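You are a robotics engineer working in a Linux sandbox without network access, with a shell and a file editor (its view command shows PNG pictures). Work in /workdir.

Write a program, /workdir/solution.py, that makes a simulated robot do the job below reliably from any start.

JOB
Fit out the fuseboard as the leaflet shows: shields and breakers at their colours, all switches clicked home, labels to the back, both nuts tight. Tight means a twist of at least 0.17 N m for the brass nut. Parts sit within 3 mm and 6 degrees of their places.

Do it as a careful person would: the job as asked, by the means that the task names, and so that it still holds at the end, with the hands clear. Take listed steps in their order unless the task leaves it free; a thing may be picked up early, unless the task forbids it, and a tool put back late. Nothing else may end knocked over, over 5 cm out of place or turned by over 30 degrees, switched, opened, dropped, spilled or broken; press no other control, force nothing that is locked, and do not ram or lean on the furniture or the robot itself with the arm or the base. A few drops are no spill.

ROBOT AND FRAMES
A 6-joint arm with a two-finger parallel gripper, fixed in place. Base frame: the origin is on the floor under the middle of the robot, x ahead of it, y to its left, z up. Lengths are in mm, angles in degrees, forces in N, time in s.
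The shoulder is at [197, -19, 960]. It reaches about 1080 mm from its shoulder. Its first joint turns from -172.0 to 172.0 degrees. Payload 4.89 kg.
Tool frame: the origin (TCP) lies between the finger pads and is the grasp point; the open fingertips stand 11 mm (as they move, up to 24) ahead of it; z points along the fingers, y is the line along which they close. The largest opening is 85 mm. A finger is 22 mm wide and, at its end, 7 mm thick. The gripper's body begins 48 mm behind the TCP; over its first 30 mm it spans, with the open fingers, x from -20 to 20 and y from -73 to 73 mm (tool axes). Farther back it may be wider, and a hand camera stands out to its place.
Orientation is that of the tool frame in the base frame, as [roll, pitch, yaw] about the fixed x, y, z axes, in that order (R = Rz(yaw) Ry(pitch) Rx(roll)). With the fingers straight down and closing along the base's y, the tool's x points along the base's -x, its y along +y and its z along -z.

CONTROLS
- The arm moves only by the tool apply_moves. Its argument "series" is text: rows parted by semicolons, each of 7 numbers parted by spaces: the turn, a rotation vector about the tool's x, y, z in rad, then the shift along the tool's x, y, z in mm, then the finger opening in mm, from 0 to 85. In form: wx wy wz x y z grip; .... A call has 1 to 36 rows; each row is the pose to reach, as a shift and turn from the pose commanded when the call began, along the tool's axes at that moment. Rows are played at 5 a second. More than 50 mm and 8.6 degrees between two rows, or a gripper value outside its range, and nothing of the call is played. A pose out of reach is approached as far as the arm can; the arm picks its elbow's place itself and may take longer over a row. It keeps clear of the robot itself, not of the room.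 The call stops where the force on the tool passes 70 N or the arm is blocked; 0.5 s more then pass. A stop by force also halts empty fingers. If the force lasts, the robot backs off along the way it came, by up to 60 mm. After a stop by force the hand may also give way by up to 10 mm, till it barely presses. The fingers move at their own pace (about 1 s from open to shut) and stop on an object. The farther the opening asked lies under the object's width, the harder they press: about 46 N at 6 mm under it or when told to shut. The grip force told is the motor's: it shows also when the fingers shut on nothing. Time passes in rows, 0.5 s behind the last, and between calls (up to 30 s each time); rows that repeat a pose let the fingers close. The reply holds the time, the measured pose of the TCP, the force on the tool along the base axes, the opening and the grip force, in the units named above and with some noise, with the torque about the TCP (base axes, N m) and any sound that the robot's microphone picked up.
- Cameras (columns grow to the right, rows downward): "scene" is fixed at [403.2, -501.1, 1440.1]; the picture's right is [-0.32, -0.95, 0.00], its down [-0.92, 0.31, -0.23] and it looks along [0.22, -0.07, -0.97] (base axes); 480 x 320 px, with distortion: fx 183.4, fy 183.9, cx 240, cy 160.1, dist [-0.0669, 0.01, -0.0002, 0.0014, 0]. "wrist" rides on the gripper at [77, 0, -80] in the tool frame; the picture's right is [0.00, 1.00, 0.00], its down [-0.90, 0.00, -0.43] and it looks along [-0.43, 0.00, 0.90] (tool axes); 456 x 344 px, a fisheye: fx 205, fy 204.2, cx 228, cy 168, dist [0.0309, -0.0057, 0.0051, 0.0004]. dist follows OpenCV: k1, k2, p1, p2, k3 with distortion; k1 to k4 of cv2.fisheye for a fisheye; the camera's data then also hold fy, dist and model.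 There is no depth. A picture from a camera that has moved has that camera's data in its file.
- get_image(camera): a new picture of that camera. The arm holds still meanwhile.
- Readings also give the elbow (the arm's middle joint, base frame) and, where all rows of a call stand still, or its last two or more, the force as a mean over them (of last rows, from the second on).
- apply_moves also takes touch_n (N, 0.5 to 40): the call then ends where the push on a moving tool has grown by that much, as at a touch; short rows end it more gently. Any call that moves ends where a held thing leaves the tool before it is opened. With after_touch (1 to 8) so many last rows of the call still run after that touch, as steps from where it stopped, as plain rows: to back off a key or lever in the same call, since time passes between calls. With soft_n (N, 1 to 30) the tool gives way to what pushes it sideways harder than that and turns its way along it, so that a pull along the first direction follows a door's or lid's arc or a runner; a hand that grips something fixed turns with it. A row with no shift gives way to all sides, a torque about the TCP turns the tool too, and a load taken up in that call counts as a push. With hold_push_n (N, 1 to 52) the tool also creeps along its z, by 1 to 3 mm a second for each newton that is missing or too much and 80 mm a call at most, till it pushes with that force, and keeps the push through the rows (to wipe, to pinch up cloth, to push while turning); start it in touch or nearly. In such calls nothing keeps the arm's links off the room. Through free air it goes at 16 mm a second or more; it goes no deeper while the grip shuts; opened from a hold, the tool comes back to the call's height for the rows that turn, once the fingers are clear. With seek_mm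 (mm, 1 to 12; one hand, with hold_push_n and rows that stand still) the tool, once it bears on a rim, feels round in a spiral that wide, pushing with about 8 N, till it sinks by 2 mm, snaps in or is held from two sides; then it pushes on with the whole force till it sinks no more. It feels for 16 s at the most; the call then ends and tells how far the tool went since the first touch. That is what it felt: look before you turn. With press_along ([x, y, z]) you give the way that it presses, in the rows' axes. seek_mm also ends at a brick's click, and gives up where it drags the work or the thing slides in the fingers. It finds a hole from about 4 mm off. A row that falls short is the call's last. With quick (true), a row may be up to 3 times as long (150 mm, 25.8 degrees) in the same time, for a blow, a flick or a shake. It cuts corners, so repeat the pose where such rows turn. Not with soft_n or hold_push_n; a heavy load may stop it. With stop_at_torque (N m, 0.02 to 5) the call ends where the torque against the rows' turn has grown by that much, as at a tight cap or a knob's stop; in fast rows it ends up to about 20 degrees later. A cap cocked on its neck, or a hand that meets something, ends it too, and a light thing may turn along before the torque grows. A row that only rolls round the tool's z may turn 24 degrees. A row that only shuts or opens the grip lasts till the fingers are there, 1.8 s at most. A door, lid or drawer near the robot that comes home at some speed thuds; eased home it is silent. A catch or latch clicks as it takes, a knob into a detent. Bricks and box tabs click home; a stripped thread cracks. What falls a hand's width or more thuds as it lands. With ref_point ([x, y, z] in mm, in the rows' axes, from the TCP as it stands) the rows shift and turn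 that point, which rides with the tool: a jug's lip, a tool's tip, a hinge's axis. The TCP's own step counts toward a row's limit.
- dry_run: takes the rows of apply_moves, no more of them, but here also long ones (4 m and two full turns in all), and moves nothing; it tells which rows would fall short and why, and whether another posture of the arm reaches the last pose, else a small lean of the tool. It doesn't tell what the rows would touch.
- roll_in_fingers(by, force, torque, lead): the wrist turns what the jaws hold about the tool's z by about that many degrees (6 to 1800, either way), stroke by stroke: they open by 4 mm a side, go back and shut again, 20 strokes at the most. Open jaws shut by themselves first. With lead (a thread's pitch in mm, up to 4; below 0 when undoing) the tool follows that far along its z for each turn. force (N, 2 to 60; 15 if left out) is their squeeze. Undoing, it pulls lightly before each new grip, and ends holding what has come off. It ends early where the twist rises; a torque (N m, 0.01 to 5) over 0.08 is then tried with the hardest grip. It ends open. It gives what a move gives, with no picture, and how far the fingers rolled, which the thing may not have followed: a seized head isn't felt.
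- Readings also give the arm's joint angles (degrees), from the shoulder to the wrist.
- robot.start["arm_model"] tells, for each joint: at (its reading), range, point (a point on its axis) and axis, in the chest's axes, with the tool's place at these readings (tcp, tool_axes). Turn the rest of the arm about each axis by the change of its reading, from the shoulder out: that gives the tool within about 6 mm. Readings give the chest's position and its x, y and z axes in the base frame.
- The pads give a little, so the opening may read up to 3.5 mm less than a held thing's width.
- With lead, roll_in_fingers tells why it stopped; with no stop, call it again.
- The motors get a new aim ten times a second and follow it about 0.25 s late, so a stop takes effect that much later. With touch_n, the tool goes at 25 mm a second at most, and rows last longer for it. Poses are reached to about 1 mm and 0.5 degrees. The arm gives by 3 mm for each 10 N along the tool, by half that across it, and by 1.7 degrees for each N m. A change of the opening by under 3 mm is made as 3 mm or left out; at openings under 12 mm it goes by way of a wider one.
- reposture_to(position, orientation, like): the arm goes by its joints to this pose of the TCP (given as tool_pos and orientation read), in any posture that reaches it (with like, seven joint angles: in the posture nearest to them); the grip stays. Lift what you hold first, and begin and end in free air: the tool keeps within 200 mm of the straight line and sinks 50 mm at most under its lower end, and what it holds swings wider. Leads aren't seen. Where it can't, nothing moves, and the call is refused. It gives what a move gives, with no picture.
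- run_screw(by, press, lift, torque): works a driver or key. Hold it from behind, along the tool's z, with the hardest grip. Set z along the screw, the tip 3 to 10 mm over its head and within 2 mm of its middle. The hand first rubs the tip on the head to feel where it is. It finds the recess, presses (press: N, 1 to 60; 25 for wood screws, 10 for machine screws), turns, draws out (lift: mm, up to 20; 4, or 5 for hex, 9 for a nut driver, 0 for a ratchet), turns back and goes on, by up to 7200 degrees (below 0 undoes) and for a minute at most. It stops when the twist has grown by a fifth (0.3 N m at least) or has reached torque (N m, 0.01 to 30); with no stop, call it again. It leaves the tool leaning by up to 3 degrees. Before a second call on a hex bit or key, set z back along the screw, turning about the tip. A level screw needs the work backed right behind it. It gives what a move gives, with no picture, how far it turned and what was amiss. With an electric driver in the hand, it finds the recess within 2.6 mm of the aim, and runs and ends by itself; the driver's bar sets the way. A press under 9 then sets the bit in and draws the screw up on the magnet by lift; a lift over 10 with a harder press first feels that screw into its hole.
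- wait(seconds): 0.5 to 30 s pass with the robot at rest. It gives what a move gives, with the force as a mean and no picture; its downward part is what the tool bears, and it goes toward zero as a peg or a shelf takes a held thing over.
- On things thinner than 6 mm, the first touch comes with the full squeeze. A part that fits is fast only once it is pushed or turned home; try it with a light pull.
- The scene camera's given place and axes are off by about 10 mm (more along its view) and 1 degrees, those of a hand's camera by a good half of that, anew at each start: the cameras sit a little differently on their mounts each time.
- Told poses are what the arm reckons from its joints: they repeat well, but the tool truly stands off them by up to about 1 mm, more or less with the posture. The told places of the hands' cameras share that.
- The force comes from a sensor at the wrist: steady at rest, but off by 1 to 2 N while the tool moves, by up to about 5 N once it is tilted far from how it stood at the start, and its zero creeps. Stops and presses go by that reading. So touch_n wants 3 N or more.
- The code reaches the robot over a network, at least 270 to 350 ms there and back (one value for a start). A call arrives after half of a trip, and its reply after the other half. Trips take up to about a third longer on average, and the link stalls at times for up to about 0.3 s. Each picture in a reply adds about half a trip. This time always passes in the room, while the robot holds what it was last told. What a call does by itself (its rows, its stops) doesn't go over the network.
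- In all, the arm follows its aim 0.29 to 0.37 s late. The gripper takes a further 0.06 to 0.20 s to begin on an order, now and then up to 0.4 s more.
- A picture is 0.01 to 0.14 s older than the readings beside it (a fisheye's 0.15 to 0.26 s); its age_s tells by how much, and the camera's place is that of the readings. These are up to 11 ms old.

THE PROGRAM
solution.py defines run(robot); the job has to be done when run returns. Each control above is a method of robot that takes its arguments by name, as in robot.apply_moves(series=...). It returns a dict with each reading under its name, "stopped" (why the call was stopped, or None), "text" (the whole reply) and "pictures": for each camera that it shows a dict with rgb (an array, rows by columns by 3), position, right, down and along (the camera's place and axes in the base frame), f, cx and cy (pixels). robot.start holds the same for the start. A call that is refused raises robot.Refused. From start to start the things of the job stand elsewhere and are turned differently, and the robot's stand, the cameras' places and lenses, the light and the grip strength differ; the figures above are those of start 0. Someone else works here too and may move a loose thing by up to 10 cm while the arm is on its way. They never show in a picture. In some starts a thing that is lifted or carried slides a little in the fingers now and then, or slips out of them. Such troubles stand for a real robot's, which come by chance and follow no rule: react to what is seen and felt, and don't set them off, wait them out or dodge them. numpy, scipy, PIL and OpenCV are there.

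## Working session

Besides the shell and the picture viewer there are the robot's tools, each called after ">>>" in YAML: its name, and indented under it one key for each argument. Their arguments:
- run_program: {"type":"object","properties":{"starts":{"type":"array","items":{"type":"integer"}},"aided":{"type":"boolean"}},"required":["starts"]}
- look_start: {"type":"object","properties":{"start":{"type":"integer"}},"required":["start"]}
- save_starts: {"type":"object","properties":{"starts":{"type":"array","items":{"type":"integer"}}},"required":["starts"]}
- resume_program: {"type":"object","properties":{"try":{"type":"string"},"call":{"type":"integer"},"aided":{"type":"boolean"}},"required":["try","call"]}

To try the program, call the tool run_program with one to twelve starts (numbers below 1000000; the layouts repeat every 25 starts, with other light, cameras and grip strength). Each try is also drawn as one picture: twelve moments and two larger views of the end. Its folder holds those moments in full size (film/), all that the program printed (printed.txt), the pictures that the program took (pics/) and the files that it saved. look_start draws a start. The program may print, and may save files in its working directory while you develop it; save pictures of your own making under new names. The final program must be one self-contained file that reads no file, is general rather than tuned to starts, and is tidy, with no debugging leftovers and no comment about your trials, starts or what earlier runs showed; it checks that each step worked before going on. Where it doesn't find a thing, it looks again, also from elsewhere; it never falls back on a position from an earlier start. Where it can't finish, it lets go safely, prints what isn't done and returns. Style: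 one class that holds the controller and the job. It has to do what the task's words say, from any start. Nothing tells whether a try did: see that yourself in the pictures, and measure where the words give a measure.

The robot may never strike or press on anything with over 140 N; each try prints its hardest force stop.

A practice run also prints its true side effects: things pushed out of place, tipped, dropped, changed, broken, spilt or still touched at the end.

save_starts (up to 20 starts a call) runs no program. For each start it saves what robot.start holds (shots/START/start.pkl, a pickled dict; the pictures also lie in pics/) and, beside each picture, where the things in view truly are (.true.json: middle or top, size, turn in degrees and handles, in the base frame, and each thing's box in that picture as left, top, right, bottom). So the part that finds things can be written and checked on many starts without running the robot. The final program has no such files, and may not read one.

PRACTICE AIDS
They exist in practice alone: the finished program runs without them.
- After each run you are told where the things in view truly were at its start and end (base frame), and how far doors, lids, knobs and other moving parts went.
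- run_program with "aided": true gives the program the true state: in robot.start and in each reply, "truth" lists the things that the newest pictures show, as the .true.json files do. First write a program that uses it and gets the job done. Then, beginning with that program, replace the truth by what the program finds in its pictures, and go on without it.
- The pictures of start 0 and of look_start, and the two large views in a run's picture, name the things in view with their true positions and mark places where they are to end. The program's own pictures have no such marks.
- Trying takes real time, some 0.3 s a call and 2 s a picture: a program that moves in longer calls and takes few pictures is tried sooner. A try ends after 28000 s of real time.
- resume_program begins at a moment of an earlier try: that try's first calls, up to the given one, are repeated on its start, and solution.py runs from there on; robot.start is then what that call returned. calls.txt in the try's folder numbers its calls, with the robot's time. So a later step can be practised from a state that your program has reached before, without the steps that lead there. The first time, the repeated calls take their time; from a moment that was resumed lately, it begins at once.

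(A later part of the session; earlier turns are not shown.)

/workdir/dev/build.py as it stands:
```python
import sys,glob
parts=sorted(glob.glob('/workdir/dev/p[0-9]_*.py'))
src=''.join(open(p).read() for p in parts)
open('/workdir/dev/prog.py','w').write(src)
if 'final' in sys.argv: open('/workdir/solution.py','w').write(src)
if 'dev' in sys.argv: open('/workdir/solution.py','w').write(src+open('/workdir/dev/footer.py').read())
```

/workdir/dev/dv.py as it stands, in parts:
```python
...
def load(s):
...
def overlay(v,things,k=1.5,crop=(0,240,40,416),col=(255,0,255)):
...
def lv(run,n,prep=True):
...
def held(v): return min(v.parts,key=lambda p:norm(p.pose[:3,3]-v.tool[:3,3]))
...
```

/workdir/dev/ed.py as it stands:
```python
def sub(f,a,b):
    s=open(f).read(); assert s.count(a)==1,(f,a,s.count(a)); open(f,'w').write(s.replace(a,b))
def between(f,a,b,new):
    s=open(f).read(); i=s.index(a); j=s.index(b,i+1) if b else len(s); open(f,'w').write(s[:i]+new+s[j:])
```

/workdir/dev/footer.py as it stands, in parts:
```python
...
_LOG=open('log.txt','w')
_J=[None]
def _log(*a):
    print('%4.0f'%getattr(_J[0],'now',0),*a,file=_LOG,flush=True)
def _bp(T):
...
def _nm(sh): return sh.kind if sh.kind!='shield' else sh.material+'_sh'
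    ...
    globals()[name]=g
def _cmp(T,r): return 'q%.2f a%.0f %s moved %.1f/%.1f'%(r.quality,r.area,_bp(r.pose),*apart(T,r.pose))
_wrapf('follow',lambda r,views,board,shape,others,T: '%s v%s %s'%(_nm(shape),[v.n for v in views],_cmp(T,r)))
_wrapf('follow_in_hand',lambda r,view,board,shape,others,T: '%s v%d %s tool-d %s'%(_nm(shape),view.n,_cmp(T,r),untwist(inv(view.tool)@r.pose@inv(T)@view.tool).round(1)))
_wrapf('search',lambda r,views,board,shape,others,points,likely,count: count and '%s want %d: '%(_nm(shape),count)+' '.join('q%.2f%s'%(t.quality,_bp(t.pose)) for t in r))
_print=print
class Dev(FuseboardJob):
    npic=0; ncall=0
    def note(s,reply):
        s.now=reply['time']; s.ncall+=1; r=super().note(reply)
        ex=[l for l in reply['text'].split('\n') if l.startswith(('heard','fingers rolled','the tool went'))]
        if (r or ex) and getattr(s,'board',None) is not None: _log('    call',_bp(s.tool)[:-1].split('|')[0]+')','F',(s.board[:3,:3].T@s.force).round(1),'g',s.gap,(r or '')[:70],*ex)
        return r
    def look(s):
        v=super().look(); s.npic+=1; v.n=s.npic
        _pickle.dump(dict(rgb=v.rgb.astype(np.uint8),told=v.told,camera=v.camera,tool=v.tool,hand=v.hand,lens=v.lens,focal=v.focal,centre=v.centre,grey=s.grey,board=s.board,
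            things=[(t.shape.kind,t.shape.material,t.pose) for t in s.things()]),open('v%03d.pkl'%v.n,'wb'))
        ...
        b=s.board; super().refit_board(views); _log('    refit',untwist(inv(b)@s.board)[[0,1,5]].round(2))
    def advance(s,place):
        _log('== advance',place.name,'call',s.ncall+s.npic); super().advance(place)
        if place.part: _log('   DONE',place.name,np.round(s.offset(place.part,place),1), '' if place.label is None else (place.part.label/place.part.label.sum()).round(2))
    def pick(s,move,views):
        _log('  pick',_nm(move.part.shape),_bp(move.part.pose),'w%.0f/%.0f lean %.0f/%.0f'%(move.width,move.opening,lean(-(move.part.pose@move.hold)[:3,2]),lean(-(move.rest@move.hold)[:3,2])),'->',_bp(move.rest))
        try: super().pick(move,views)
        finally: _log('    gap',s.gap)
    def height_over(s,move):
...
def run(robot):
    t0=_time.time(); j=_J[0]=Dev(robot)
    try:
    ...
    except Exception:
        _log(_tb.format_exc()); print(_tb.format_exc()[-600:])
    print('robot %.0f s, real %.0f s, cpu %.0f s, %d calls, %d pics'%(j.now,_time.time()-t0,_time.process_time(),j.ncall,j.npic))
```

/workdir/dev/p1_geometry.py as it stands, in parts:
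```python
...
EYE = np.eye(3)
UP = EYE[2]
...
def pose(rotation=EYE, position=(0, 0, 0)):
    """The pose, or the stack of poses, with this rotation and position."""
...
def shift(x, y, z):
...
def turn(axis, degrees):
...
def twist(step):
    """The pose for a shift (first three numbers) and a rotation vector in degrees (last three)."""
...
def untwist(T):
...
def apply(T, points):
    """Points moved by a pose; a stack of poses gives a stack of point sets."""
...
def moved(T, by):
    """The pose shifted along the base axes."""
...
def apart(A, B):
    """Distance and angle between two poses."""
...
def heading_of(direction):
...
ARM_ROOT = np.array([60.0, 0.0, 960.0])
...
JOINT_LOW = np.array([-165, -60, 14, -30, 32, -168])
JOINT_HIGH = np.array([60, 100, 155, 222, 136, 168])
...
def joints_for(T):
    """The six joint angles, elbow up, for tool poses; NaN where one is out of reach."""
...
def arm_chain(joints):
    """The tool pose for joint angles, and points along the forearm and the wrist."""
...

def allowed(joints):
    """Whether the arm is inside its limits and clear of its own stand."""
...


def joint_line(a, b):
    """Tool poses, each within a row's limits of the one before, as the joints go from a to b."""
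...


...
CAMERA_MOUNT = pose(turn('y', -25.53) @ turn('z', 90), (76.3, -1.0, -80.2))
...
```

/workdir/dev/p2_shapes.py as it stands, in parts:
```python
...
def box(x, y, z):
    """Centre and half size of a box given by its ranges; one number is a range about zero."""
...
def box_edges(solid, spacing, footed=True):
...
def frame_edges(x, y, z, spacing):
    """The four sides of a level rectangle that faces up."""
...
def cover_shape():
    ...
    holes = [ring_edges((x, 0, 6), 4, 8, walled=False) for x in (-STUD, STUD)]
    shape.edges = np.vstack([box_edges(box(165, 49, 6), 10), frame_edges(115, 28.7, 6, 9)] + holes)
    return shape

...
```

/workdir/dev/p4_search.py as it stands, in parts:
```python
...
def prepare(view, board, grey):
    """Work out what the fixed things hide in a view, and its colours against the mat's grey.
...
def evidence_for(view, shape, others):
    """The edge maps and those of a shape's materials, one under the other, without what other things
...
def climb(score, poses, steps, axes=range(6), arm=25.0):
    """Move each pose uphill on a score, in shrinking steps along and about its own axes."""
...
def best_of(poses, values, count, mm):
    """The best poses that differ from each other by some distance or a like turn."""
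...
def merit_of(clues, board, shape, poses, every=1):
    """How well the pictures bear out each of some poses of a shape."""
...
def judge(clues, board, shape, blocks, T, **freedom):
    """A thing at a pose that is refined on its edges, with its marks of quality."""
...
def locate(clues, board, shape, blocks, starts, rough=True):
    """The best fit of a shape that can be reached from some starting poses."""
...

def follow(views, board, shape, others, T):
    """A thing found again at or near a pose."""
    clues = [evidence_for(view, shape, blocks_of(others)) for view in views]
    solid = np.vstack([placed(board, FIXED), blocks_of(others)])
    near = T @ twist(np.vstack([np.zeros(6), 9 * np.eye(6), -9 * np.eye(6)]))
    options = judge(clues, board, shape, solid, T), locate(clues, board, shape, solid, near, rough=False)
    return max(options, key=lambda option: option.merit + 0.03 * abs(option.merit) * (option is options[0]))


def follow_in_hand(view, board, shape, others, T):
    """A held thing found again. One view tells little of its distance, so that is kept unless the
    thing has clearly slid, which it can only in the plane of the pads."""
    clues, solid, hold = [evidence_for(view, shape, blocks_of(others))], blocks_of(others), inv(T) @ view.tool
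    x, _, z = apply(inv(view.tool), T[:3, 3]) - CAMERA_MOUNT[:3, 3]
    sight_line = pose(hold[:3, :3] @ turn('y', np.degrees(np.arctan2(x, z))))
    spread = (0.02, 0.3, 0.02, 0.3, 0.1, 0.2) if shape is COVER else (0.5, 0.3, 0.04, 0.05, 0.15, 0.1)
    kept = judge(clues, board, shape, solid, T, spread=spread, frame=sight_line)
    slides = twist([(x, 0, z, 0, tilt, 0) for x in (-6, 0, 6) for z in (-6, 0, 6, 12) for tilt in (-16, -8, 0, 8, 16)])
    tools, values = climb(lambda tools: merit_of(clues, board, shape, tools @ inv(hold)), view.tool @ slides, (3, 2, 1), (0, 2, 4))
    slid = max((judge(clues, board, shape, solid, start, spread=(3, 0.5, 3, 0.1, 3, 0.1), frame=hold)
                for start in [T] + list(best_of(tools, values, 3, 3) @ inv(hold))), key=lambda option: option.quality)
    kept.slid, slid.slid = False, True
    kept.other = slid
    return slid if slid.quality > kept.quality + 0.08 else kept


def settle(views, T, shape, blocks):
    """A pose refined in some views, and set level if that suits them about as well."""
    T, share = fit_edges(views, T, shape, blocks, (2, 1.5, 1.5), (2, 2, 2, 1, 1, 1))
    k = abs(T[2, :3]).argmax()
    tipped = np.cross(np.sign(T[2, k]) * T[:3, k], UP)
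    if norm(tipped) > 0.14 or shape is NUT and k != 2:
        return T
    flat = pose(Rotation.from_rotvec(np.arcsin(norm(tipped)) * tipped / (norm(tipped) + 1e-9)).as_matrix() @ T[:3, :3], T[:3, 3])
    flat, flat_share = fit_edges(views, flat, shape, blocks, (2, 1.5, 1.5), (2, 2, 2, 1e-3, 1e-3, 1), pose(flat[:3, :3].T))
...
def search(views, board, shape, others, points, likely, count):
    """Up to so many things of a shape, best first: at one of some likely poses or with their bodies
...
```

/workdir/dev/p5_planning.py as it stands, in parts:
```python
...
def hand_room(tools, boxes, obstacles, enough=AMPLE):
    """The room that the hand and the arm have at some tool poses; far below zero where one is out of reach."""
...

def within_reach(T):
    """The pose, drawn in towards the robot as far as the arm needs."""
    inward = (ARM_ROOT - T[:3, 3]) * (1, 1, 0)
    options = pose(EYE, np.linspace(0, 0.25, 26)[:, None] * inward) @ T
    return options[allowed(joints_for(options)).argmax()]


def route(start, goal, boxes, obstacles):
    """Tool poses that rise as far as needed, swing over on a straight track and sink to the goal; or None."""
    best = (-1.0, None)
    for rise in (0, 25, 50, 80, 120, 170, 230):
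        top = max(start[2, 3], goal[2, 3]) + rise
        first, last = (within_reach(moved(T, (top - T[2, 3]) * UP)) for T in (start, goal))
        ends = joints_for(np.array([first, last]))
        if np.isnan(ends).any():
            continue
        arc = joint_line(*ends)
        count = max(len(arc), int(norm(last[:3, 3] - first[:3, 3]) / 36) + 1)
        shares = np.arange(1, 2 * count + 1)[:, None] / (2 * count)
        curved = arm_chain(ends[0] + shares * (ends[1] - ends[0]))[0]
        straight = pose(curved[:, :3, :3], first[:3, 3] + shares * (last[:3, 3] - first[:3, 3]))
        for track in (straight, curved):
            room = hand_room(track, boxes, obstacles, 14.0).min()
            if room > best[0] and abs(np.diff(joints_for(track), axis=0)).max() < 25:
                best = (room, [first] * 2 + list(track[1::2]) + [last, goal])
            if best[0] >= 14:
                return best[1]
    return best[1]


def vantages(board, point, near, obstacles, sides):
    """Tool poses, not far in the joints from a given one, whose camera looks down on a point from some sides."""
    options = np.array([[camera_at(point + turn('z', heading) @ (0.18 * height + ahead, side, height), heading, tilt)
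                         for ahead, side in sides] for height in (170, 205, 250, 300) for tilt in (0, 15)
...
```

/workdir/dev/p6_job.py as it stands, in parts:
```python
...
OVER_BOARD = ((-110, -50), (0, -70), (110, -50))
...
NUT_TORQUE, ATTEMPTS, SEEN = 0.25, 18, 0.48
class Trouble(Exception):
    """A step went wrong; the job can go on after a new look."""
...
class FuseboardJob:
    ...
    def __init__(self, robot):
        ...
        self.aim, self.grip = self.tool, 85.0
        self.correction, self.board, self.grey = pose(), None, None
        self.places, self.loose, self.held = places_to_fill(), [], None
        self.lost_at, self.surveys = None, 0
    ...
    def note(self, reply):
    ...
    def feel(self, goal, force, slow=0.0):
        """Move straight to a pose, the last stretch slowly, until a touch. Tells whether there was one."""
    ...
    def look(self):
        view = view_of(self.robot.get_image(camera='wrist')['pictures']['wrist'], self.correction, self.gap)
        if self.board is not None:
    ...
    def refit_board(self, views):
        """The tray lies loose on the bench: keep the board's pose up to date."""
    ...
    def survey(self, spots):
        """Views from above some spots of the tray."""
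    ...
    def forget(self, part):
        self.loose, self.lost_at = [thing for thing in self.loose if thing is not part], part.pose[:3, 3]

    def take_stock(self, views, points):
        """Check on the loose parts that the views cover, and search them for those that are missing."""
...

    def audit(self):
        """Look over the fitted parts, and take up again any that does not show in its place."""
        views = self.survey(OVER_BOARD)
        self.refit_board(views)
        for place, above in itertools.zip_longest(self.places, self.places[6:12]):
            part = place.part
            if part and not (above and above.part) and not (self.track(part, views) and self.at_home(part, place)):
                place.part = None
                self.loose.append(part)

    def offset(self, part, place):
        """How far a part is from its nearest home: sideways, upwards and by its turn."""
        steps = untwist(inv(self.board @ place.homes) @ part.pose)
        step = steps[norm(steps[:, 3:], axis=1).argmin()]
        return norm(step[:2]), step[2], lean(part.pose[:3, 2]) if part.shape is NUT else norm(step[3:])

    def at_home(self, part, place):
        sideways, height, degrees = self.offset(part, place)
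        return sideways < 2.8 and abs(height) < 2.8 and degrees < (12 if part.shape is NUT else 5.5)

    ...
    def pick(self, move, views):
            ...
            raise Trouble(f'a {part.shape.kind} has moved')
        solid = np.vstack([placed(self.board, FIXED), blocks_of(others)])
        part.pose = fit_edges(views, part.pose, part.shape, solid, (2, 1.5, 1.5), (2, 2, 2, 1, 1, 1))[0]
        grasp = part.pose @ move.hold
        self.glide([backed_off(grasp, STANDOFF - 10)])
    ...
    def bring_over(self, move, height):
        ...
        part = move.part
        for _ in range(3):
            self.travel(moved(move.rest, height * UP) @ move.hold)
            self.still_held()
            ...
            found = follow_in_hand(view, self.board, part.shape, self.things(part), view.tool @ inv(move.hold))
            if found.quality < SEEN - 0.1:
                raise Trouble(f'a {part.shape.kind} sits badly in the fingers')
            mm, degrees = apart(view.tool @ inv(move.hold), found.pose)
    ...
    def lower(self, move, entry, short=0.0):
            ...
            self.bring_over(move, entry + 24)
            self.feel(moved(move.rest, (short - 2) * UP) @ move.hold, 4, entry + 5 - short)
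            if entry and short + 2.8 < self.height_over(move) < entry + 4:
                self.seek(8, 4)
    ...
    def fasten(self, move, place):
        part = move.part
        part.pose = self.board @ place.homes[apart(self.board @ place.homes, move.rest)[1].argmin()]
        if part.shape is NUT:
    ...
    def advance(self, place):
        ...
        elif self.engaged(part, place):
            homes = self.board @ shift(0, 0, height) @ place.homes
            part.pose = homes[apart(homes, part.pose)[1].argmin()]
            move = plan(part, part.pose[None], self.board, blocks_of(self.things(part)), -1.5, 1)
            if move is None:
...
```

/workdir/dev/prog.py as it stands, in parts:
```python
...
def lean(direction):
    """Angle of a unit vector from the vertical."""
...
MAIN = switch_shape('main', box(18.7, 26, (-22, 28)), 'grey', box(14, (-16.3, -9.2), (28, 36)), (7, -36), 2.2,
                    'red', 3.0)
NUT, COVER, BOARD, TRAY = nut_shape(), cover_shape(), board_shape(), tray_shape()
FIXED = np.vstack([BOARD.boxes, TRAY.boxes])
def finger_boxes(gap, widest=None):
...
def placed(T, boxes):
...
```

```bash
cd /workdir/dev; cat > e1.py <<'E'
from ed import *
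# arm limits
between('p1_geometry.py','def allowed(joints):','def joint_line','''def swing_limit(joints):
    """The lowest angle of the first joint at which the arm is clear of its own stand."""
    return -108 - 0.5 * np.maximum(joints[..., 1] - 32, 0)


def allowed(joints):
    """Whether the arm is inside its limits."""
    with np.errstate(invalid='ignore'):
        return (joints[..., 0] > swing_limit(joints)) & ((joints > JOINT_LOW) & (joints < JOINT_HIGH)).all(-1)


''')
between('p5_planning.py','def within_reach(T):','def vantages','''def within_reach(T):
    """The pose, drawn in towards the robot or swung to its front as far as the arm needs."""
    inward, swing = np.indices((26, 13)).reshape(2, -1, 1)
    swung = pose(turn('z', swing), ARM_ROOT) @ shift(*-ARM_ROOT)
    options = swung @ pose(EYE, inward / 100 * (ARM_ROOT - T[:3, 3]) * (1, 1, 0)) @ T
    return options[np.where(allowed(joints_for(options)), (inward + 1.7 * swing)[:, 0], np.inf).argmin()]


def route(start, goal, boxes, obstacles):
    """Tool poses that rise as far as needed, swing over on a straight track and sink to the goal; or None."""
    best = (-1.0, None)
    for rise in (0, 25, 50, 80, 120, 170, 230):
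        top = max(start[2, 3], goal[2, 3]) + rise
        first, last = (within_reach(moved(T, (top - T[2, 3]) * UP)) for T in (start, goal))
        ends = joints_for(np.array([first, last]))
        if np.isnan(ends).any():
            continue
        count = max(len(joint_line(*ends)), int(norm(last[:3, 3] - first[:3, 3]) / 36) + 1)
        shares = np.arange(1, 2 * count + 1)[:, None] / (2 * count)
        joints = ends[0] + shares * (ends[1] - ends[0])
        joints[:, 0] = np.maximum(joints[:, 0], swing_limit(joints) + 0.01)
        curved = arm_chain(joints)[0]
        straight = pose(curved[:, :3, :3], first[:3, 3] + shares * (last[:3, 3] - first[:3, 3]))
        for track in (straight, curved):
            room = hand_room(track, boxes, obstacles, 14.0).min()
            if room > best[0] and abs(np.diff(joints_for(track), axis=0)).max() < 25:
                best = (room, [first] * 2 + list(track[1::2]) + [last, goal])
            if best[0] >= 14:
                return best[1]
    return best[1]


''')
between('p4_search.py','def follow(views','def settle','''def follow(views, board, shape, others, T):
    """A thing found again at or near a pose. The cover may also hang on one stud or both."""
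    clues = [evidence_for(view, shape, blocks_of(others)) for view in views]
    solid = np.vstack([placed(board, FIXED), blocks_of(others)])
    steps = np.vstack([np.zeros(6), 9 * np.eye(6), -9 * np.eye(6)])
    if shape is COVER:
        steps = np.vstack([steps, [(0, 0, z, 0, tilt, 0) for z, tilt in ((12, 4.5), (12, -4.5), (24, 0), (30, 0))]])
    options = judge(clues, board, shape, solid, T), locate(clues, board, shape, solid, T @ twist(steps), rough=False)
    return max(options, key=lambda option: option.merit + 0.03 * abs(option.merit) * (option is options[0]))


def follow_in_hand(view, board, shape, others, T):
    """A held thing found again. One view tells little of its distance, so that is kept unless the
    thing has clearly slid, which it does mostly downwards and only in the plane of the pads."""
    clues, solid, hold = [evidence_for(view, shape, blocks_of(others))], blocks_of(others), inv(T) @ view.tool
    x, _, z = apply(inv(view.tool), T[:3, 3]) - CAMERA_MOUNT[:3, 3]
    sight_line = pose(hold[:3, :3] @ turn('y', np.degrees(np.arctan2(x, z))))
    spread = (0.02, 0.3, 0.02, 0.3, 0.1, 0.2) if shape is COVER else (0.5, 0.3, 0.04, 0.05, 0.15, 0.1)
    kept = judge(clues, board, shape, solid, T, spread=spread, frame=sight_line)

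    def score(poses):
        aside = norm((poses[:, :2, 3] - T[:2, 3]), axis=1)
        return merit_of(clues, board, shape, poses) - 0.02 * kept.area * aside

    slides = twist([(x, 0, z, 0, tilt, 0) for x in (-5, 0, 5) for z in (0, 4, 8, 13) for tilt in (-16, -8, 0, 8, 16)])
    tools, values = climb(lambda tools: score(tools @ inv(hold)), view.tool @ slides, (3, 2, 1), (0, 2, 4))
    upright = pose(T[:3, :3].T @ turn('z', heading_of(view.tool[:3, 1]) - 90), hold[:3, 3])
    options = [judge(clues, board, shape, solid, start, spread=(0.1, 0.3, 3, 0.1, 1, 0.1), frame=upright)
               for start in [T] + list(best_of(tools, values, 3, 3) @ inv(hold))]
    slid = max(options, key=lambda option: option.quality)
    return slid if slid.quality > kept.quality + (0.13 if apart(T, kept.pose)[0] < 1.5 else -0.03) else kept


''')
sub('p6_job.py',"""        solid = np.vstack([placed(self.board, FIXED), blocks_of(others)])
        part.pose = fit_edges(views, part.pose, part.shape, solid, (2, 1.5, 1.5), (2, 2, 2, 1, 1, 1))[0]
""","""        part.pose = settle(views, part.pose, part.shape, np.vstack([placed(self.board, FIXED), blocks_of(others)]))
""")
sub('p6_job.py',"self.correction, self.gap)","self.correction,\n                       self.gap + (4 if self.held else 0))")
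sub('p6_job.py',"if found.quality < SEEN - 0.1:\n                raise Trouble(f'a {part.shape.kind} sits","if found.quality < SEEN - 0.18:\n                raise Trouble(f'a {part.shape.kind} sits")
sub('p6_job.py',"""            self.feel(moved(move.rest, (short - 2) * UP) @ move.hold, 4, entry + 5 - short)
""","""            beyond = 3 if entry else 8
            self.feel(moved(move.rest, (short - beyond) * UP) @ move.hold, 4, entry + 3 - short + beyond)
""")
sub('p6_job.py',"for _ in range(3):\n            stopped = self.note(self.robot.roll","for _ in range(6):\n            stopped = self.note(self.robot.roll")
between('p6_job.py','    def audit(self):','    def offset(self','''    def audit(self):
        """Look over the fitted parts, and take up again any that does not show in its place."""
        views = self.survey(OVER_BOARD)
        self.refit_board(views)
        for place, above in itertools.zip_longest(self.places, self.places[6:12]):
            part = place.part
            if not part or above and above.part:
                continue
            if self.track(part, views) and self.at_home(part, place):
                part.pose = self.home_near(part.pose, place)
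            else:
                place.part = None
                self.loose.append(part)

    def home_near(self, T, place):
        homes = self.board @ place.homes
        return homes[apart(homes, T)[1].argmin()]

''')
sub('p6_job.py',"""        steps = untwist(inv(self.board @ place.homes) @ part.pose)
        step = steps[norm(steps[:, 3:], axis=1).argmin()]
""","""        step = untwist(inv(self.home_near(part.pose, place)) @ part.pose)
""")
sub('p6_job.py',"part.pose = self.board @ place.homes[apart(self.board @ place.homes, move.rest)[1].argmin()]","part.pose = self.home_near(move.rest, place)")
sub('p6_job.py',"""if thing is not part], part
""","""if thing is not part], part
            part.pose = self.home_near(part.pose, place)
""")
sub('p6_job.py',"""            homes = self.board @ shift(0, 0, height) @ place.homes
            part.pose = homes[apart(homes, part.pose)[1].argmin()]
""","""            part.pose = moved(self.home_near(part.pose, place), height * UP)
""")
sub('footer.py',"""    def advance(s,place):
        _log('== advance',place.name,'call',s.ncall+s.npic); super().advance(place)
        if place.part: _log('   DONE',place.name,np.round(s.offset(place.part,place),1), '' if place.label is None else (place.part.label/place.part.label.sum()).round(2))
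""","""    def at_home(s,part,place):
        r=super().at_home(part,place); s.off=np.round(s.offset(part,place),1)
        if not r and s.off[0]<15: _log('    not home',place.name,s.off)
        return r
    def advance(s,place):
        _log('== advance',place.name,'call',s.ncall+s.npic); super().advance(place)
        if place.part: _log('   DONE',place.name,s.off, '' if place.label is None else (place.part.label/place.part.label.sum()).round(2))
""")
sub('footer.py',"(r or '')[:70],*ex)","(r or '').replace('the force on the tool changed by as much as was asked','TOUCH').replace('it sank and bears again, or is held from two sides','SANK').replace('stopped in ','')[:60],*ex)")
E
python e1.py; python build.py
cat > t_ih.py <<'E'
from dv import *
import sys,re
np.set_printoptions(linewidth=200,suppress=True,precision=1)
R=sys.argv[1]; L=open('../runs/%s/log.txt'%R).read().split('\n'); first=False
for l in L:
    if ' pick ' in l: first=True
    m=re.search(r'follow_in_hand (\w+) v(\d+)',l)
    if m and first:
        first=False; v=lv(R,int(m[2]),False); p=held(v); o=[q for q in v.parts if q is not p]
        gap=2*abs(apply(inv(v.tool),v.hand[0,:3])[1])-7.5
        v.hand=placed(v.tool,np.vstack([finger_boxes(gap+float(sys.argv[2])),PALM[:2]])); prepare(v,v.board,v.grey)
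        out=[]
        for dz,tilt in ((0,0),(4,0),(9,0),(2,10)):
            T0=moved(v.tool@twist((0,0,0,0,tilt,0))@inv(v.tool)@p.pose,dz*UP)
            f=follow_in_hand(v,v.board,p.shape,o,T0)
            out.append('q%.2f %s'%(f.quality,untwist(inv(v.tool)@f.pose@inv(p.pose)@v.tool)[[0,2,4]]))
        print(m[1],m[2],*out,sep=' | ')
E
python t_ih.py 014_start0 4
```

```text
green_sh | 29 | q0.87 [0.4 0.3 0. ] | q0.88 [ 0.   1.3 -0.9] | q0.88 [-1.9  3.  -0. ] | q0.90 [-0.4  1.8 -1.1]
red_sh | 35 | q0.81 [ 0.1  0.1 -0. ] | q0.88 [-1.9  3.4 -1.8] | q0.88 [-1.7  3.4 -2.3] | q0.89 [-1.8  3.2 -0.8]
red_sh | 40 | q0.96 [-0.3 -0.3 -0. ] | q0.98 [-0.9  1.  -1.8] | q0.94 [ 0.6 -0.6 -2.1] | q0.96 [ 0.1 -0.1 -2. ]
red_sh | 44 | q0.80 [-0.4 -0.3  0. ] | q0.86 [-2.   1.2  0.2] | q0.87 [-3.   2.7  0.3] | q0.85 [-2.9  1.4  4.4]
red_sh | 49 | q0.97 [-0.4 -0.3  0. ] | q0.98 [ 0.2  0.2 -2.6] | q0.97 [ 0.4  0.  -2.5] | q0.97 [-1.2  0.4 -1. ]
red_sh | 53 | q0.69 [-0.2 -0.1  0. ] | q0.73 [-1.9  2.1 -1.9] | q0.74 [-1.7  1.9 -1.9] | q0.73 [ 0.2 -1.1 -2.5]
yellow_sh | 59 | q0.92 [0.4 0.3 0. ] | q0.96 [-1.9  2.5  0.8] | q0.97 [-1.8  3.2 -1. ] | q0.98 [-0.6  1.8 -1.2]
blue_sh | 65 | q0.95 [-0. -0.  0.] | q0.96 [ 0.   0.3 -1.4] | q0.95 [ 0.3  0.3 -1.8] | q0.95 [ 0.   0.3 -1. ]
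blue_sh | 70 | q0.95 [-0.3 -0.2  0. ] | q0.98 [-1.1  0.8 -0.6] | q0.99 [-2.2  2.  -0.3] | q0.97 [-2.8  2.7 -0.3]
blue_sh | 74 | q0.89 [0.2 0.2 0. ] | q0.92 [-2.   1.8  2.9] | q0.93 [-1.1  1.6  1.2] | q0.94 [-1.6  2.4  0.5]
orange_sh | 80 | q0.59 [-0. -0. -0.] | q0.68 [-3.1  4.2  1.1] | q0.69 [-2.2  3.2  1.2] | q0.69 [-1.9  3.1 -0.2]
white_sh | 86 | q0.78 [-0.1 -0.1 -0. ] | q0.81 [-0.4  0.5 -1. ] | q0.78 [ 0.1 -0.2 -0.4] | q0.79 [-1.8  3.  -3.3]
white_sh | 91 | q0.84 [ 0.3  0.2 -0. ] | q0.87 [-1.   2.3 -0.8] | q0.85 [-0.1  1.4 -2.2] | q0.86 [-1.7  2.6  1. ]
white_sh | 96 | q0.78 [-0.2 -0.2  0. ] | q0.86 [-2.1  2.2  2.5] | q0.86 [-2.   1.9  2.9] | q0.85 [-1.6  1.6  2.4]
white_sh | 101 | q0.74 [-0.1 -0.1  0. ] | q0.80 [-2.1  1.4  1.3] | q0.81 [-2.4  0.6  4.2] | q0.81 [-2.1  0.2  4.1]
breaker | 110 | q0.64 [-0.1 -0.   0. ] | q0.68 [-1.1  0.8  1.5] | q0.67 [-2.8  2.2  2.9] | q0.67 [-2.6  1.8  3. ]
breaker | 116 | q0.94 [-0.1 -0.1 -0. ] | q0.96 [-0.4 -0.8  0.7] | q0.96 [-0.4 -0.9  1.2] | q0.97 [-1.5  1.   1.4]
breaker | 120 | q0.84 [-0.1 -0.   0. ] | q0.81 [-2.6  2.   4.3] | q0.82 [-5.   4.4  6.6] | q0.84 [-0.5  0.2  1.4]
breaker | 124 | q0.68 [-0. -0.  0.] | q0.72 [-0.6 -0.5  1.3] | q0.72 [-0.6 -0.5  1.3] | q0.70 [ 0.2 -1.2  1.3]
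breaker | 130 | q0.55 [ 0.1  0.1 -0. ] | q0.55 [ 0.1  0.3 -0.3] | q0.55 [ 0.2  0.3 -0.4] | q0.55 [-1.8  2.   1. ]
breaker | 136 | q0.93 [-0. -0. -0.] | q0.93 [ 0.   0.  -0.4] | q0.92 [ 0.1 -0.  -0.3] | q0.91 [-1.   0.9  0.3]
breaker | 140 | q0.75 [ 0.8  0.6 -0. ] | q0.76 [ 0.9  0.8 -0.5] | q0.76 [ 0.6  1.1 -0.9] | q0.77 [-0.8  2.4 -0.4]
breaker | 144 | q0.62 [-0.2 -0.1  0. ] | q0.63 [-1.1  0.1  2.2] | q0.64 [-0.5 -0.4  1.3] | q0.64 [-1.6  1.1  2.3]
breaker | 150 | q0.67 [ 0.2  0.2 -0. ] | q0.72 [-1.6  3.1 -0.5] | q0.72 [-1.5  2.1  1.2] | q0.72 [-0.6  2.  -1.2]
breaker | 156 | q0.56 [-0.3 -0.2  0. ] | q0.53 [ 0.6 -3.5 -0. ] | q0.58 [-0.1 -2.1  0.2] | q0.58 [-1.5  0.2  4.2]
main | 162 | q0.63 [-0.2 -0.1 -0. ] | q0.72 [-0.6 -0.4  2.3] | q0.72 [-0.4 -0.6  2.3] | q0.70 [-0.  -1.2  2.3]
main | 166 | q0.41 [-0.4 -0.3  0. ] | q0.43 [-0.5 -0.5 -1. ] | q0.43 [-0.3 -0.7 -1.6] | q0.43 [ 0.4 -2.  -2.9]
main | 172 | q0.67 [-0.9 -0.6  0. ] | q0.71 [-0.1 -4.1 -0. ] | q0.77 [-2.2 -1.   0.8] | q0.76 [-1.5 -1.6  0.3]
main | 179 | q0.63 [-6.8  2.8 -0.5] | q0.56 [ 0. -4.  0.] | q0.62 [-7.1  3.  -0.3] | q0.51 [ 0.1 -1.9 10. ]
main | 193 | q0.41 [-0.8 -0.7  0. ] | q0.45 [-1.2 -0.8 -3. ] | q0.45 [-0.9 -1.1 -1.7] | q0.46 [-0.9 -1.1 -2.4]
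main | 199 | q0.61 [-0. -0.  0.] | q0.56 [ 0.5 -3.7 -0. ] | q0.64 [-3.6  2.9 -4.5] | q0.64 [-3.5  2.8 -4.2]
cover | 209 | q0.92 [ 0.2 -0.   0. ] | q0.96 [-3.8 -0.9  0. ] | q0.96 [-4.  -0.9  0.1] | q0.96 [-3.9 -0.8  0.2]
nut | 226 | q0.59 [-0. -0.  0.] | q0.64 [-1.9  0.1  5.9] | q0.64 [-1.8  0.4  5. ] | q0.65 [-1.5  0.1  4.4]
nut | 232 | q0.71 [0.1 0.1 0. ] | q0.73 [-2.6  2.9  4. ] | q0.73 [-1.6  1.6  4.2] | q0.73 [-2.6  2.9  3.5]
nut | 236 | q0.57 [ 0.6  0.4 -0. ] | q0.61 [-0.2  1.   2.2] | q0.61 [0.4 0.5 1.1] | q0.62 [ 1.2 -0.4  0.7]
nut | 241 | q0.65 [ 0.2  0.1 -0. ] | q0.69 [-3.6  0.9 10.2] | q0.68 [-3.8  0.7 11.7] | q0.60 [-0.6 -2.4 10. ]
```

```bash
cd /workdir/dev; cat > t_ih2.py <<'E'
from dv import *
import sys,re
np.set_printoptions(linewidth=200,suppress=True,precision=2)
R=sys.argv[1]; L=open('../runs/%s/log.txt'%R).read().split('\n')
for extra in (-5,-2,0,4):
  res={}; first=False
  for l in L:
    if ' pick ' in l: first=True
    m=re.search(r'follow_in_hand (\w+) v(\d+)',l)
    if m and first:
        first=False; v=lv(R,int(m[2]),False); p=held(v); o=[q for q in v.parts if q is not p]
        if p.shape is MAIN: continue
        gap=2*abs(apply(inv(v.tool),v.hand[0,:3])[1])-7.5
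        v.hand=placed(v.tool,np.vstack([finger_boxes(gap+extra),PALM[:2]])); prepare(v,v.board,v.grey)
        out=[]
        for dz,tilt in ((0,0),(4,0),(9,0),(2,10)):
            T0=moved(v.tool@twist((0,0,0,0,tilt,0))@inv(v.tool)@p.pose,dz*UP)
            f=follow_in_hand(v,v.board,p.shape,o,T0)
            out.append(np.r_[f.quality,untwist(inv(v.tool)@f.pose@inv(p.pose)@v.tool)[[0,2,4]]])
        res.setdefault(p.shape.kind,[]).append(out)
  for k,r in res.items():
    r=np.array(r); print(extra,k,'noslide',r[:,0,0].min().round(2),np.sqrt((r[:,0,1:]**2).mean(0)),'slide mean',r[:,1:,1:].mean((0,1)),'sd',r[:,1:,1:].std((0,1)))
E
python t_ih2.py 014_start0
```

```text
-5 shield noslide 0.63 [0.27 0.21 0.01] slide mean [-2.1   3.02 -1.17] sd [1.1  1.33 2.24]
-5 breaker noslide 0.5 [0.28 0.2  0.01] slide mean [-0.94  0.69  0.97] sd [1.06 1.46 1.36]
-5 cover noslide 0.94 [0.1  0.04 0.  ] slide mean [-2.52 -0.85  0.05] sd [1.77 0.05 0.1 ]
-5 nut noslide 0.57 [0.29 0.2  0.  ] slide mean [ 0.08  1.76 -0.71] sd [1.63 3.39 4.91]
-2 shield noslide 0.62 [0.27 0.21 0.01] slide mean [-2.19  3.23 -1.34] sd [0.98 1.45 1.72]
-2 breaker noslide 0.5 [0.28 0.2  0.01] slide mean [-1.12  0.84  1.11] sd [1.19 1.55 1.44]
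-2 cover noslide 0.94 [0.1  0.04 0.  ] slide mean [-3.84 -0.83  0.07] sd [0.23 0.04 0.11]
-2 nut noslide 0.6 [0.29 0.21 0.01] slide mean [-1.03 -0.1   5.39] sd [1.17 1.77 3.14]
0 shield noslide 0.59 [0.27 0.21 0.01] slide mean [-2.23  3.01 -0.66] sd [0.88 1.08 1.71]
0 breaker noslide 0.52 [0.28 0.2  0.01] slide mean [-0.99  0.71  0.99] sd [0.93 1.48 1.33]
0 cover noslide 0.93 [0.15 0.05 0.  ] slide mean [-3.95 -0.84  0.11] sd [0.07 0.02 0.05]
0 nut noslide 0.58 [0.3  0.21 0.01] slide mean [-1.15  1.11  4.56] sd [0.98 3.16 3.88]
4 shield noslide 0.59 [0.27 0.2  0.01] slide mean [-1.32  1.62 -0.21] sd [1.02 1.23 1.92]
4 breaker noslide 0.55 [0.29 0.21 0.01] slide mean [-0.92  0.63  1.15] sd [1.22 1.57 1.71]
4 cover noslide 0.92 [0.15 0.04 0.  ] slide mean [-3.91 -0.85  0.1 ] sd [0.09 0.03 0.05]
4 nut noslide 0.57 [0.3  0.21 0.01] slide mean [-1.55  0.69  5.24] sd [1.46 1.38 3.45]
```

```bash
cd /workdir/dev; cat > t_z2.py <<'E'
from dv import *
import sys
np.set_printoptions(linewidth=200,suppress=True,precision=2)
v=lv('014_start0',209); p=held(v)
im=overlay(v,[p],k=2.6,crop=(0,344,0,456)); cv2.imwrite('/tmp/a.png',im)
m=match_edges(v,p.pose,p.shape,blocks_of([]),3)
for a,o,w,c in zip(m.points,m.offset,m.weight,m.across):
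    if abs(a[0])>110 and abs(c[1])>0.7: print(a,round(o*np.sign(c[1]),2),round(w,1))
print(untwist(inv(v.tool)@p.pose))
E
python t_z2.py
```

```text
[-115.     22.14    6.  ] -0.64 1.0
[-115.     14.76    6.  ] -0.83 1.0
[-115.      7.38    6.  ] -0.74 1.0
[-115.    0.    6.] -0.76 1.0
[-115.     -7.38    6.  ] -0.79 1.0
[-115.    -14.76    6.  ] -0.72 1.0
[-115.    -22.14    6.  ] -0.67 1.0
[ -0.09 -38.78  23.24  -0.04 179.94   0.08]
```

View /tmp/a.png

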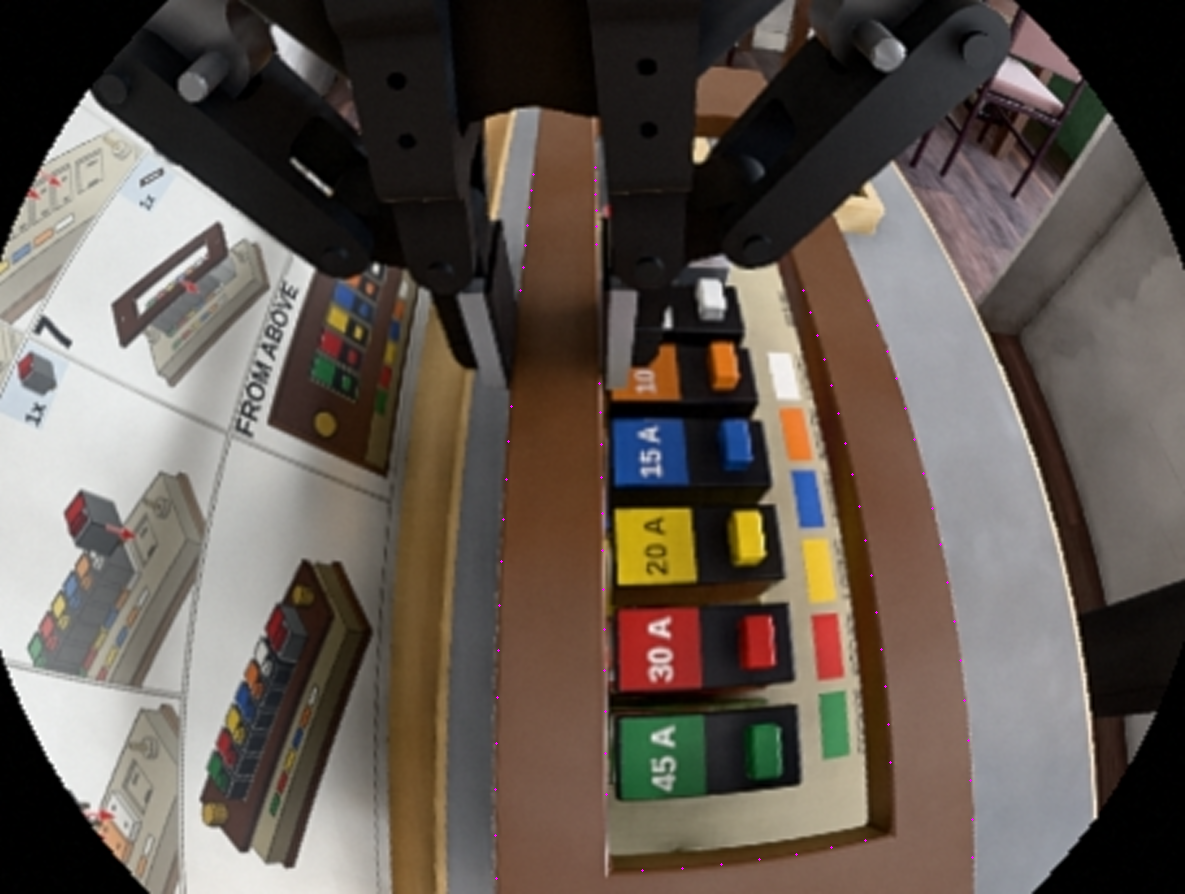

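```bash
cd /workdir/dev; python - <<'E'
import pickle,json,glob
d=pickle.load(open('/workdir/data/s0.pkl','rb'))
t=d['truth']; print(type(t),len(t)); print(str(t)[:700])
f=sorted(glob.glob('/workdir/shots/0/pics/*wrist*true.json')+glob.glob('/workdir/shots/0/pics/*scene*true.json'))
print(f); j=json.load(open(f[0])); print(type(j)); 
for x in (j if isinstance(j,list) else j.get('things',j))[:40]:
    s=json.dumps(x)
    if any(k in s for k in ('nut','main','breaker 45','cover','green')): print(s[:330])
E
```

```text
<class 'list'> 16
[{'name': 'green shield', 'centre': [618.0, -297.0, 758.0], 'size': [26.0, 58.0, 14.0], 'yaw': -105.0, 'tilt': 0, 'foot_top_z': [751.0, 765.0]}, {'name': 'red shield', 'centre': [526.0, -408.0, 758.0], 'size': [26.0, 58.0, 14.0], 'yaw': -135.0, 'tilt': 0, 'foot_top_z': [751.0, 765.0]}, {'name': 'yellow shield', 'centre': [451.0, -281.0, 758.0], 'size': [26.0, 58.0, 14.0], 'yaw': 111.0, 'tilt': 0, 'foot_top_z': [751.0, 765.0]}, {'name': 'blue shield', 'centre': [559.0, -233.0, 758.0], 'size': [26.0, 58.0, 14.0], 'yaw': -1.0, 'tilt': 0, 'foot_top_z': [751.0, 765.0]}, {'name': 'orange shield', 'centre': [568.0, -366.0, 758.0], 'size': [26.0, 58.0, 14.0], 'yaw': -135.0, 'tilt': 0, 'foot_top_z': 
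['/workdir/shots/0/pics/000_scene.true.json', '/workdir/shots/0/pics/000_wrist.true.json']
<class 'dict'>
{"name": "green shield", "centre": [618.0, -297.0, 758.0], "size": [26.0, 58.0, 14.0], "yaw": -105.0, "tilt": 0, "foot_top_z": [751.0, 765.0], "box": [173, 157, 181, 173]}
{"name": "cover frame", "centre": [305.0, -506.0, 757.0], "size": [330.0, 98.0, 12.0], "yaw": -135.0, "tilt": 0, "foot_top_z": [751.0, 763.0], "box": [208, 196, 307, 268]}
{"name": "green-labelled breaker", "centre": [200.0, -805.0, 787.0], "size": [24.0, 52.0, 67.0], "yaw": -135.0, "tilt": 0, "foot_top_z": [754.0, 821.0], "box": [345, 224, 362, 244]}
{"name": "main switch block", "centre": [699.0, -465.0, 770.0], "size": [38.0, 52.0, 72.0], "yaw": -45.0, "tilt": 90, "foot_top_z": [751.0, 789.0], "box": [203, 122, 224, 142]}
{"name": "brass nut", "centre": [588.0, -474.0, 761.0], "size": [25.0, 25.0, 21.0], "yaw": -33.0, "tilt": 0, "foot_top_z": [751.0, 772.0], "box": [221, 154, 227, 162]}
{"name": "brass nut", "centre": [684.0, -532.0, 752.0], "size": [25.0, 25.0, 21.0], "yaw": -137.0, "tilt": 88, "foot_top_z": [734.0, 770.0], "box": [228, 128, 235, 135]}
```

```bash
cd /workdir/dev; cat > e2.py <<'E'
from ed import *
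sub('p2_shapes.py',"""    shape.edges = np.vstack([box_edges(box(165, 49, 6), 10), frame_edges(115, 28.7, 6, 9)] + holes)
""","""    window = box_edges(box(115, 28.7, 6), 9)
    window[:, [6, 7, 9, 10]] *= -1
    shape.edges = np.vstack([box_edges(box(165, 49, 6), 10), window[window[:, 5] == 0]] + holes)
""")
sub('footer.py',"def _cmp(T,r): return 'q%.2f a%.0f %s moved %.1f/%.1f'%(r.quality,r.area,_bp(r.pose),*apart(T,r.pose))",
'''_TR=[None]
def _tr(shape,T):
    if not _TR[0]: return ''
    key={'main':'main','breaker':'breaker','nut':'brass nut','cover':'cover frame'}.get(shape.kind) or shape.material+' shield'
    c=[t for t in _TR[0] if key in t['name'] and 'centre' in t]
    if not c: return ' T?'
    t=min(c,key=lambda t:norm(np.array(t['centre'])-T[:3,3]))
    return ' ERR(%.0f %.0f %.0f t%.0f/%.0f)'%(*(_J[0].board[:3,:3].T@(T[:3,3]-t['centre'])),lean(T[:3,2]),t.get('tilt',-1))
class _Proxy:
    def __init__(s,r): s._r=r
    def __getattr__(s,n): return getattr(s._r,n)
    def get_image(s,**k):
        r=s._r.get_image(**k); _TR[0]=r.get('truth'); return r
def _cmp(T,r): return 'q%.2f a%.0f %s moved %.1f/%.1f'%(r.quality,r.area,_bp(r.pose),*apart(T,r.pose))+_tr(r.shape,r.pose)''')
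sub('footer.py',"'%s v%d %s tool-d %s'%(_nm(shape),view.n,_cmp(T,r),untwist(inv(view.tool)@r.pose@inv(T)@view.tool).round(1))","'%s v%d %s prior%s'%(_nm(shape),view.n,_cmp(T,r),_tr(shape,T))")
sub('footer.py',"j=_J[0]=Dev(robot)","j=_J[0]=Dev(_Proxy(robot))")
sub('footer.py',"grey=s.grey,board=s.board,","grey=s.grey,board=s.board,truth=_TR[0],")
sub('footer.py',"finally: _log('    gap',s.gap)","finally: _log('    gap',s.gap,_bp(move.part.pose),_tr(move.part.shape,move.part.pose))")
E
python e2.py; python build.py dev; python t_ih2.py 014_start0 | grep cover; python - <<'E'
from dv import *
v=lv('014_start0',207); c=[p for p in v.parts if p.shape is COVER][0]
for ns in ((206,207),(210,211),(222,223)):
    vs=[lv('014_start0',n) for n in ns]; v=vs[-1]; c=[p for p in v.parts if p.shape is COVER][0]
    f=follow(vs,v.board,COVER,[p for p in v.parts if p is not c],c.pose); print(ns,round(f.quality,2),untwist(inv(v.board)@f.pose).round(1))
E
grep -n "follow cover" ../runs/014_start0/log.txt | cut -c1-150
```

```text
-5 cover noslide 0.94 [0.08 0.04 0.01] slide mean [ 1.44 -0.83  0.04] sd [1.99 0.07 0.01]
-2 cover noslide 0.94 [0.09 0.04 0.  ] slide mean [ 1.51 -0.85  0.02] sd [2.23 0.11 0.09]
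0 cover noslide 0.94 [0.12 0.04 0.  ] slide mean [ 1.58 -0.87 -0.  ] sd [2.22 0.07 0.06]
4 cover noslide 0.93 [0.14 0.03 0.  ] slide mean [ 1.53 -0.88  0.03] sd [2.26 0.08 0.08]
(206, 207) 0.91 [  -0.4 -161.1    4.3    1.    -0.4   -0. ]
(210, 211) 0.68 [-3.1  1.2 85.6  0.9 -2.5 -0.4]
(222, 223) 0.79 [ 1.2  1.4 56.2  0.9 -0.2 -0.1]
474:1705     follow cover v[206, 207] q0.91 a27809 (-0.5 -161.1 4.3|1 -0 -0) moved 0.9/2.0
476:1710     follow cover v[208] q1.02 a12632 (-0.5 -161.6 4.5|1 -0 -0) moved 0.6/0.1
484:1741     follow cover v[210, 211] q0.38 a19644 (-1.9 2.8 71.7|5 -0 -1) moved 16.8/5.5
491:1771     follow cover v[217, 218] q0.88 a28818 (-3.5 1.5 84.9|-1 -3 -0) moved 0.2/0.2
495:1797     follow cover v[219, 220] q0.68 a16392 (1.2 1.5 59.2|1 -2 0) moved 26.1/2.2
499:1819     follow cover v[221, 222] q0.83 a16353 (1.2 1.2 57.0|2 1 -1) moved 2.2/2.9
561:2351     follow cover v[244, 245, 246] q0.88 a32805 (1.1 1.1 54.4|-1 0 -0) moved 2.6/2.6
```

```bash
cd /workdir/dev; python - <<'E'
from ed import *
sub('footer.py',"        _log('== advance',place.name,'call',s.ncall+s.npic); super()","        if s.now>_LIMIT: raise RuntimeError('time')\n        _log('== advance',place.name,'call',s.ncall+s.npic); super()")
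sub('footer.py',"_J=[None]\n","_J=[None]; _LIMIT=2400\n")
sub('footer.py',"_log(_tb.format_exc()); print(_tb.format_exc()[-600:])","_log(_tb.format_exc()); print(_tb.format_exc()[-200:])")
sub('footer.py',"_print=print\n","_print=print\ndef print(*a):\n    if not str(a[0]).startswith('Trouble'): _print(*a)\n    else: _log('print',*a)\n")
E
python build.py dev; python -c "import ast;ast.parse(open('/workdir/solution.py').read())"
```

```text
(no output)
```

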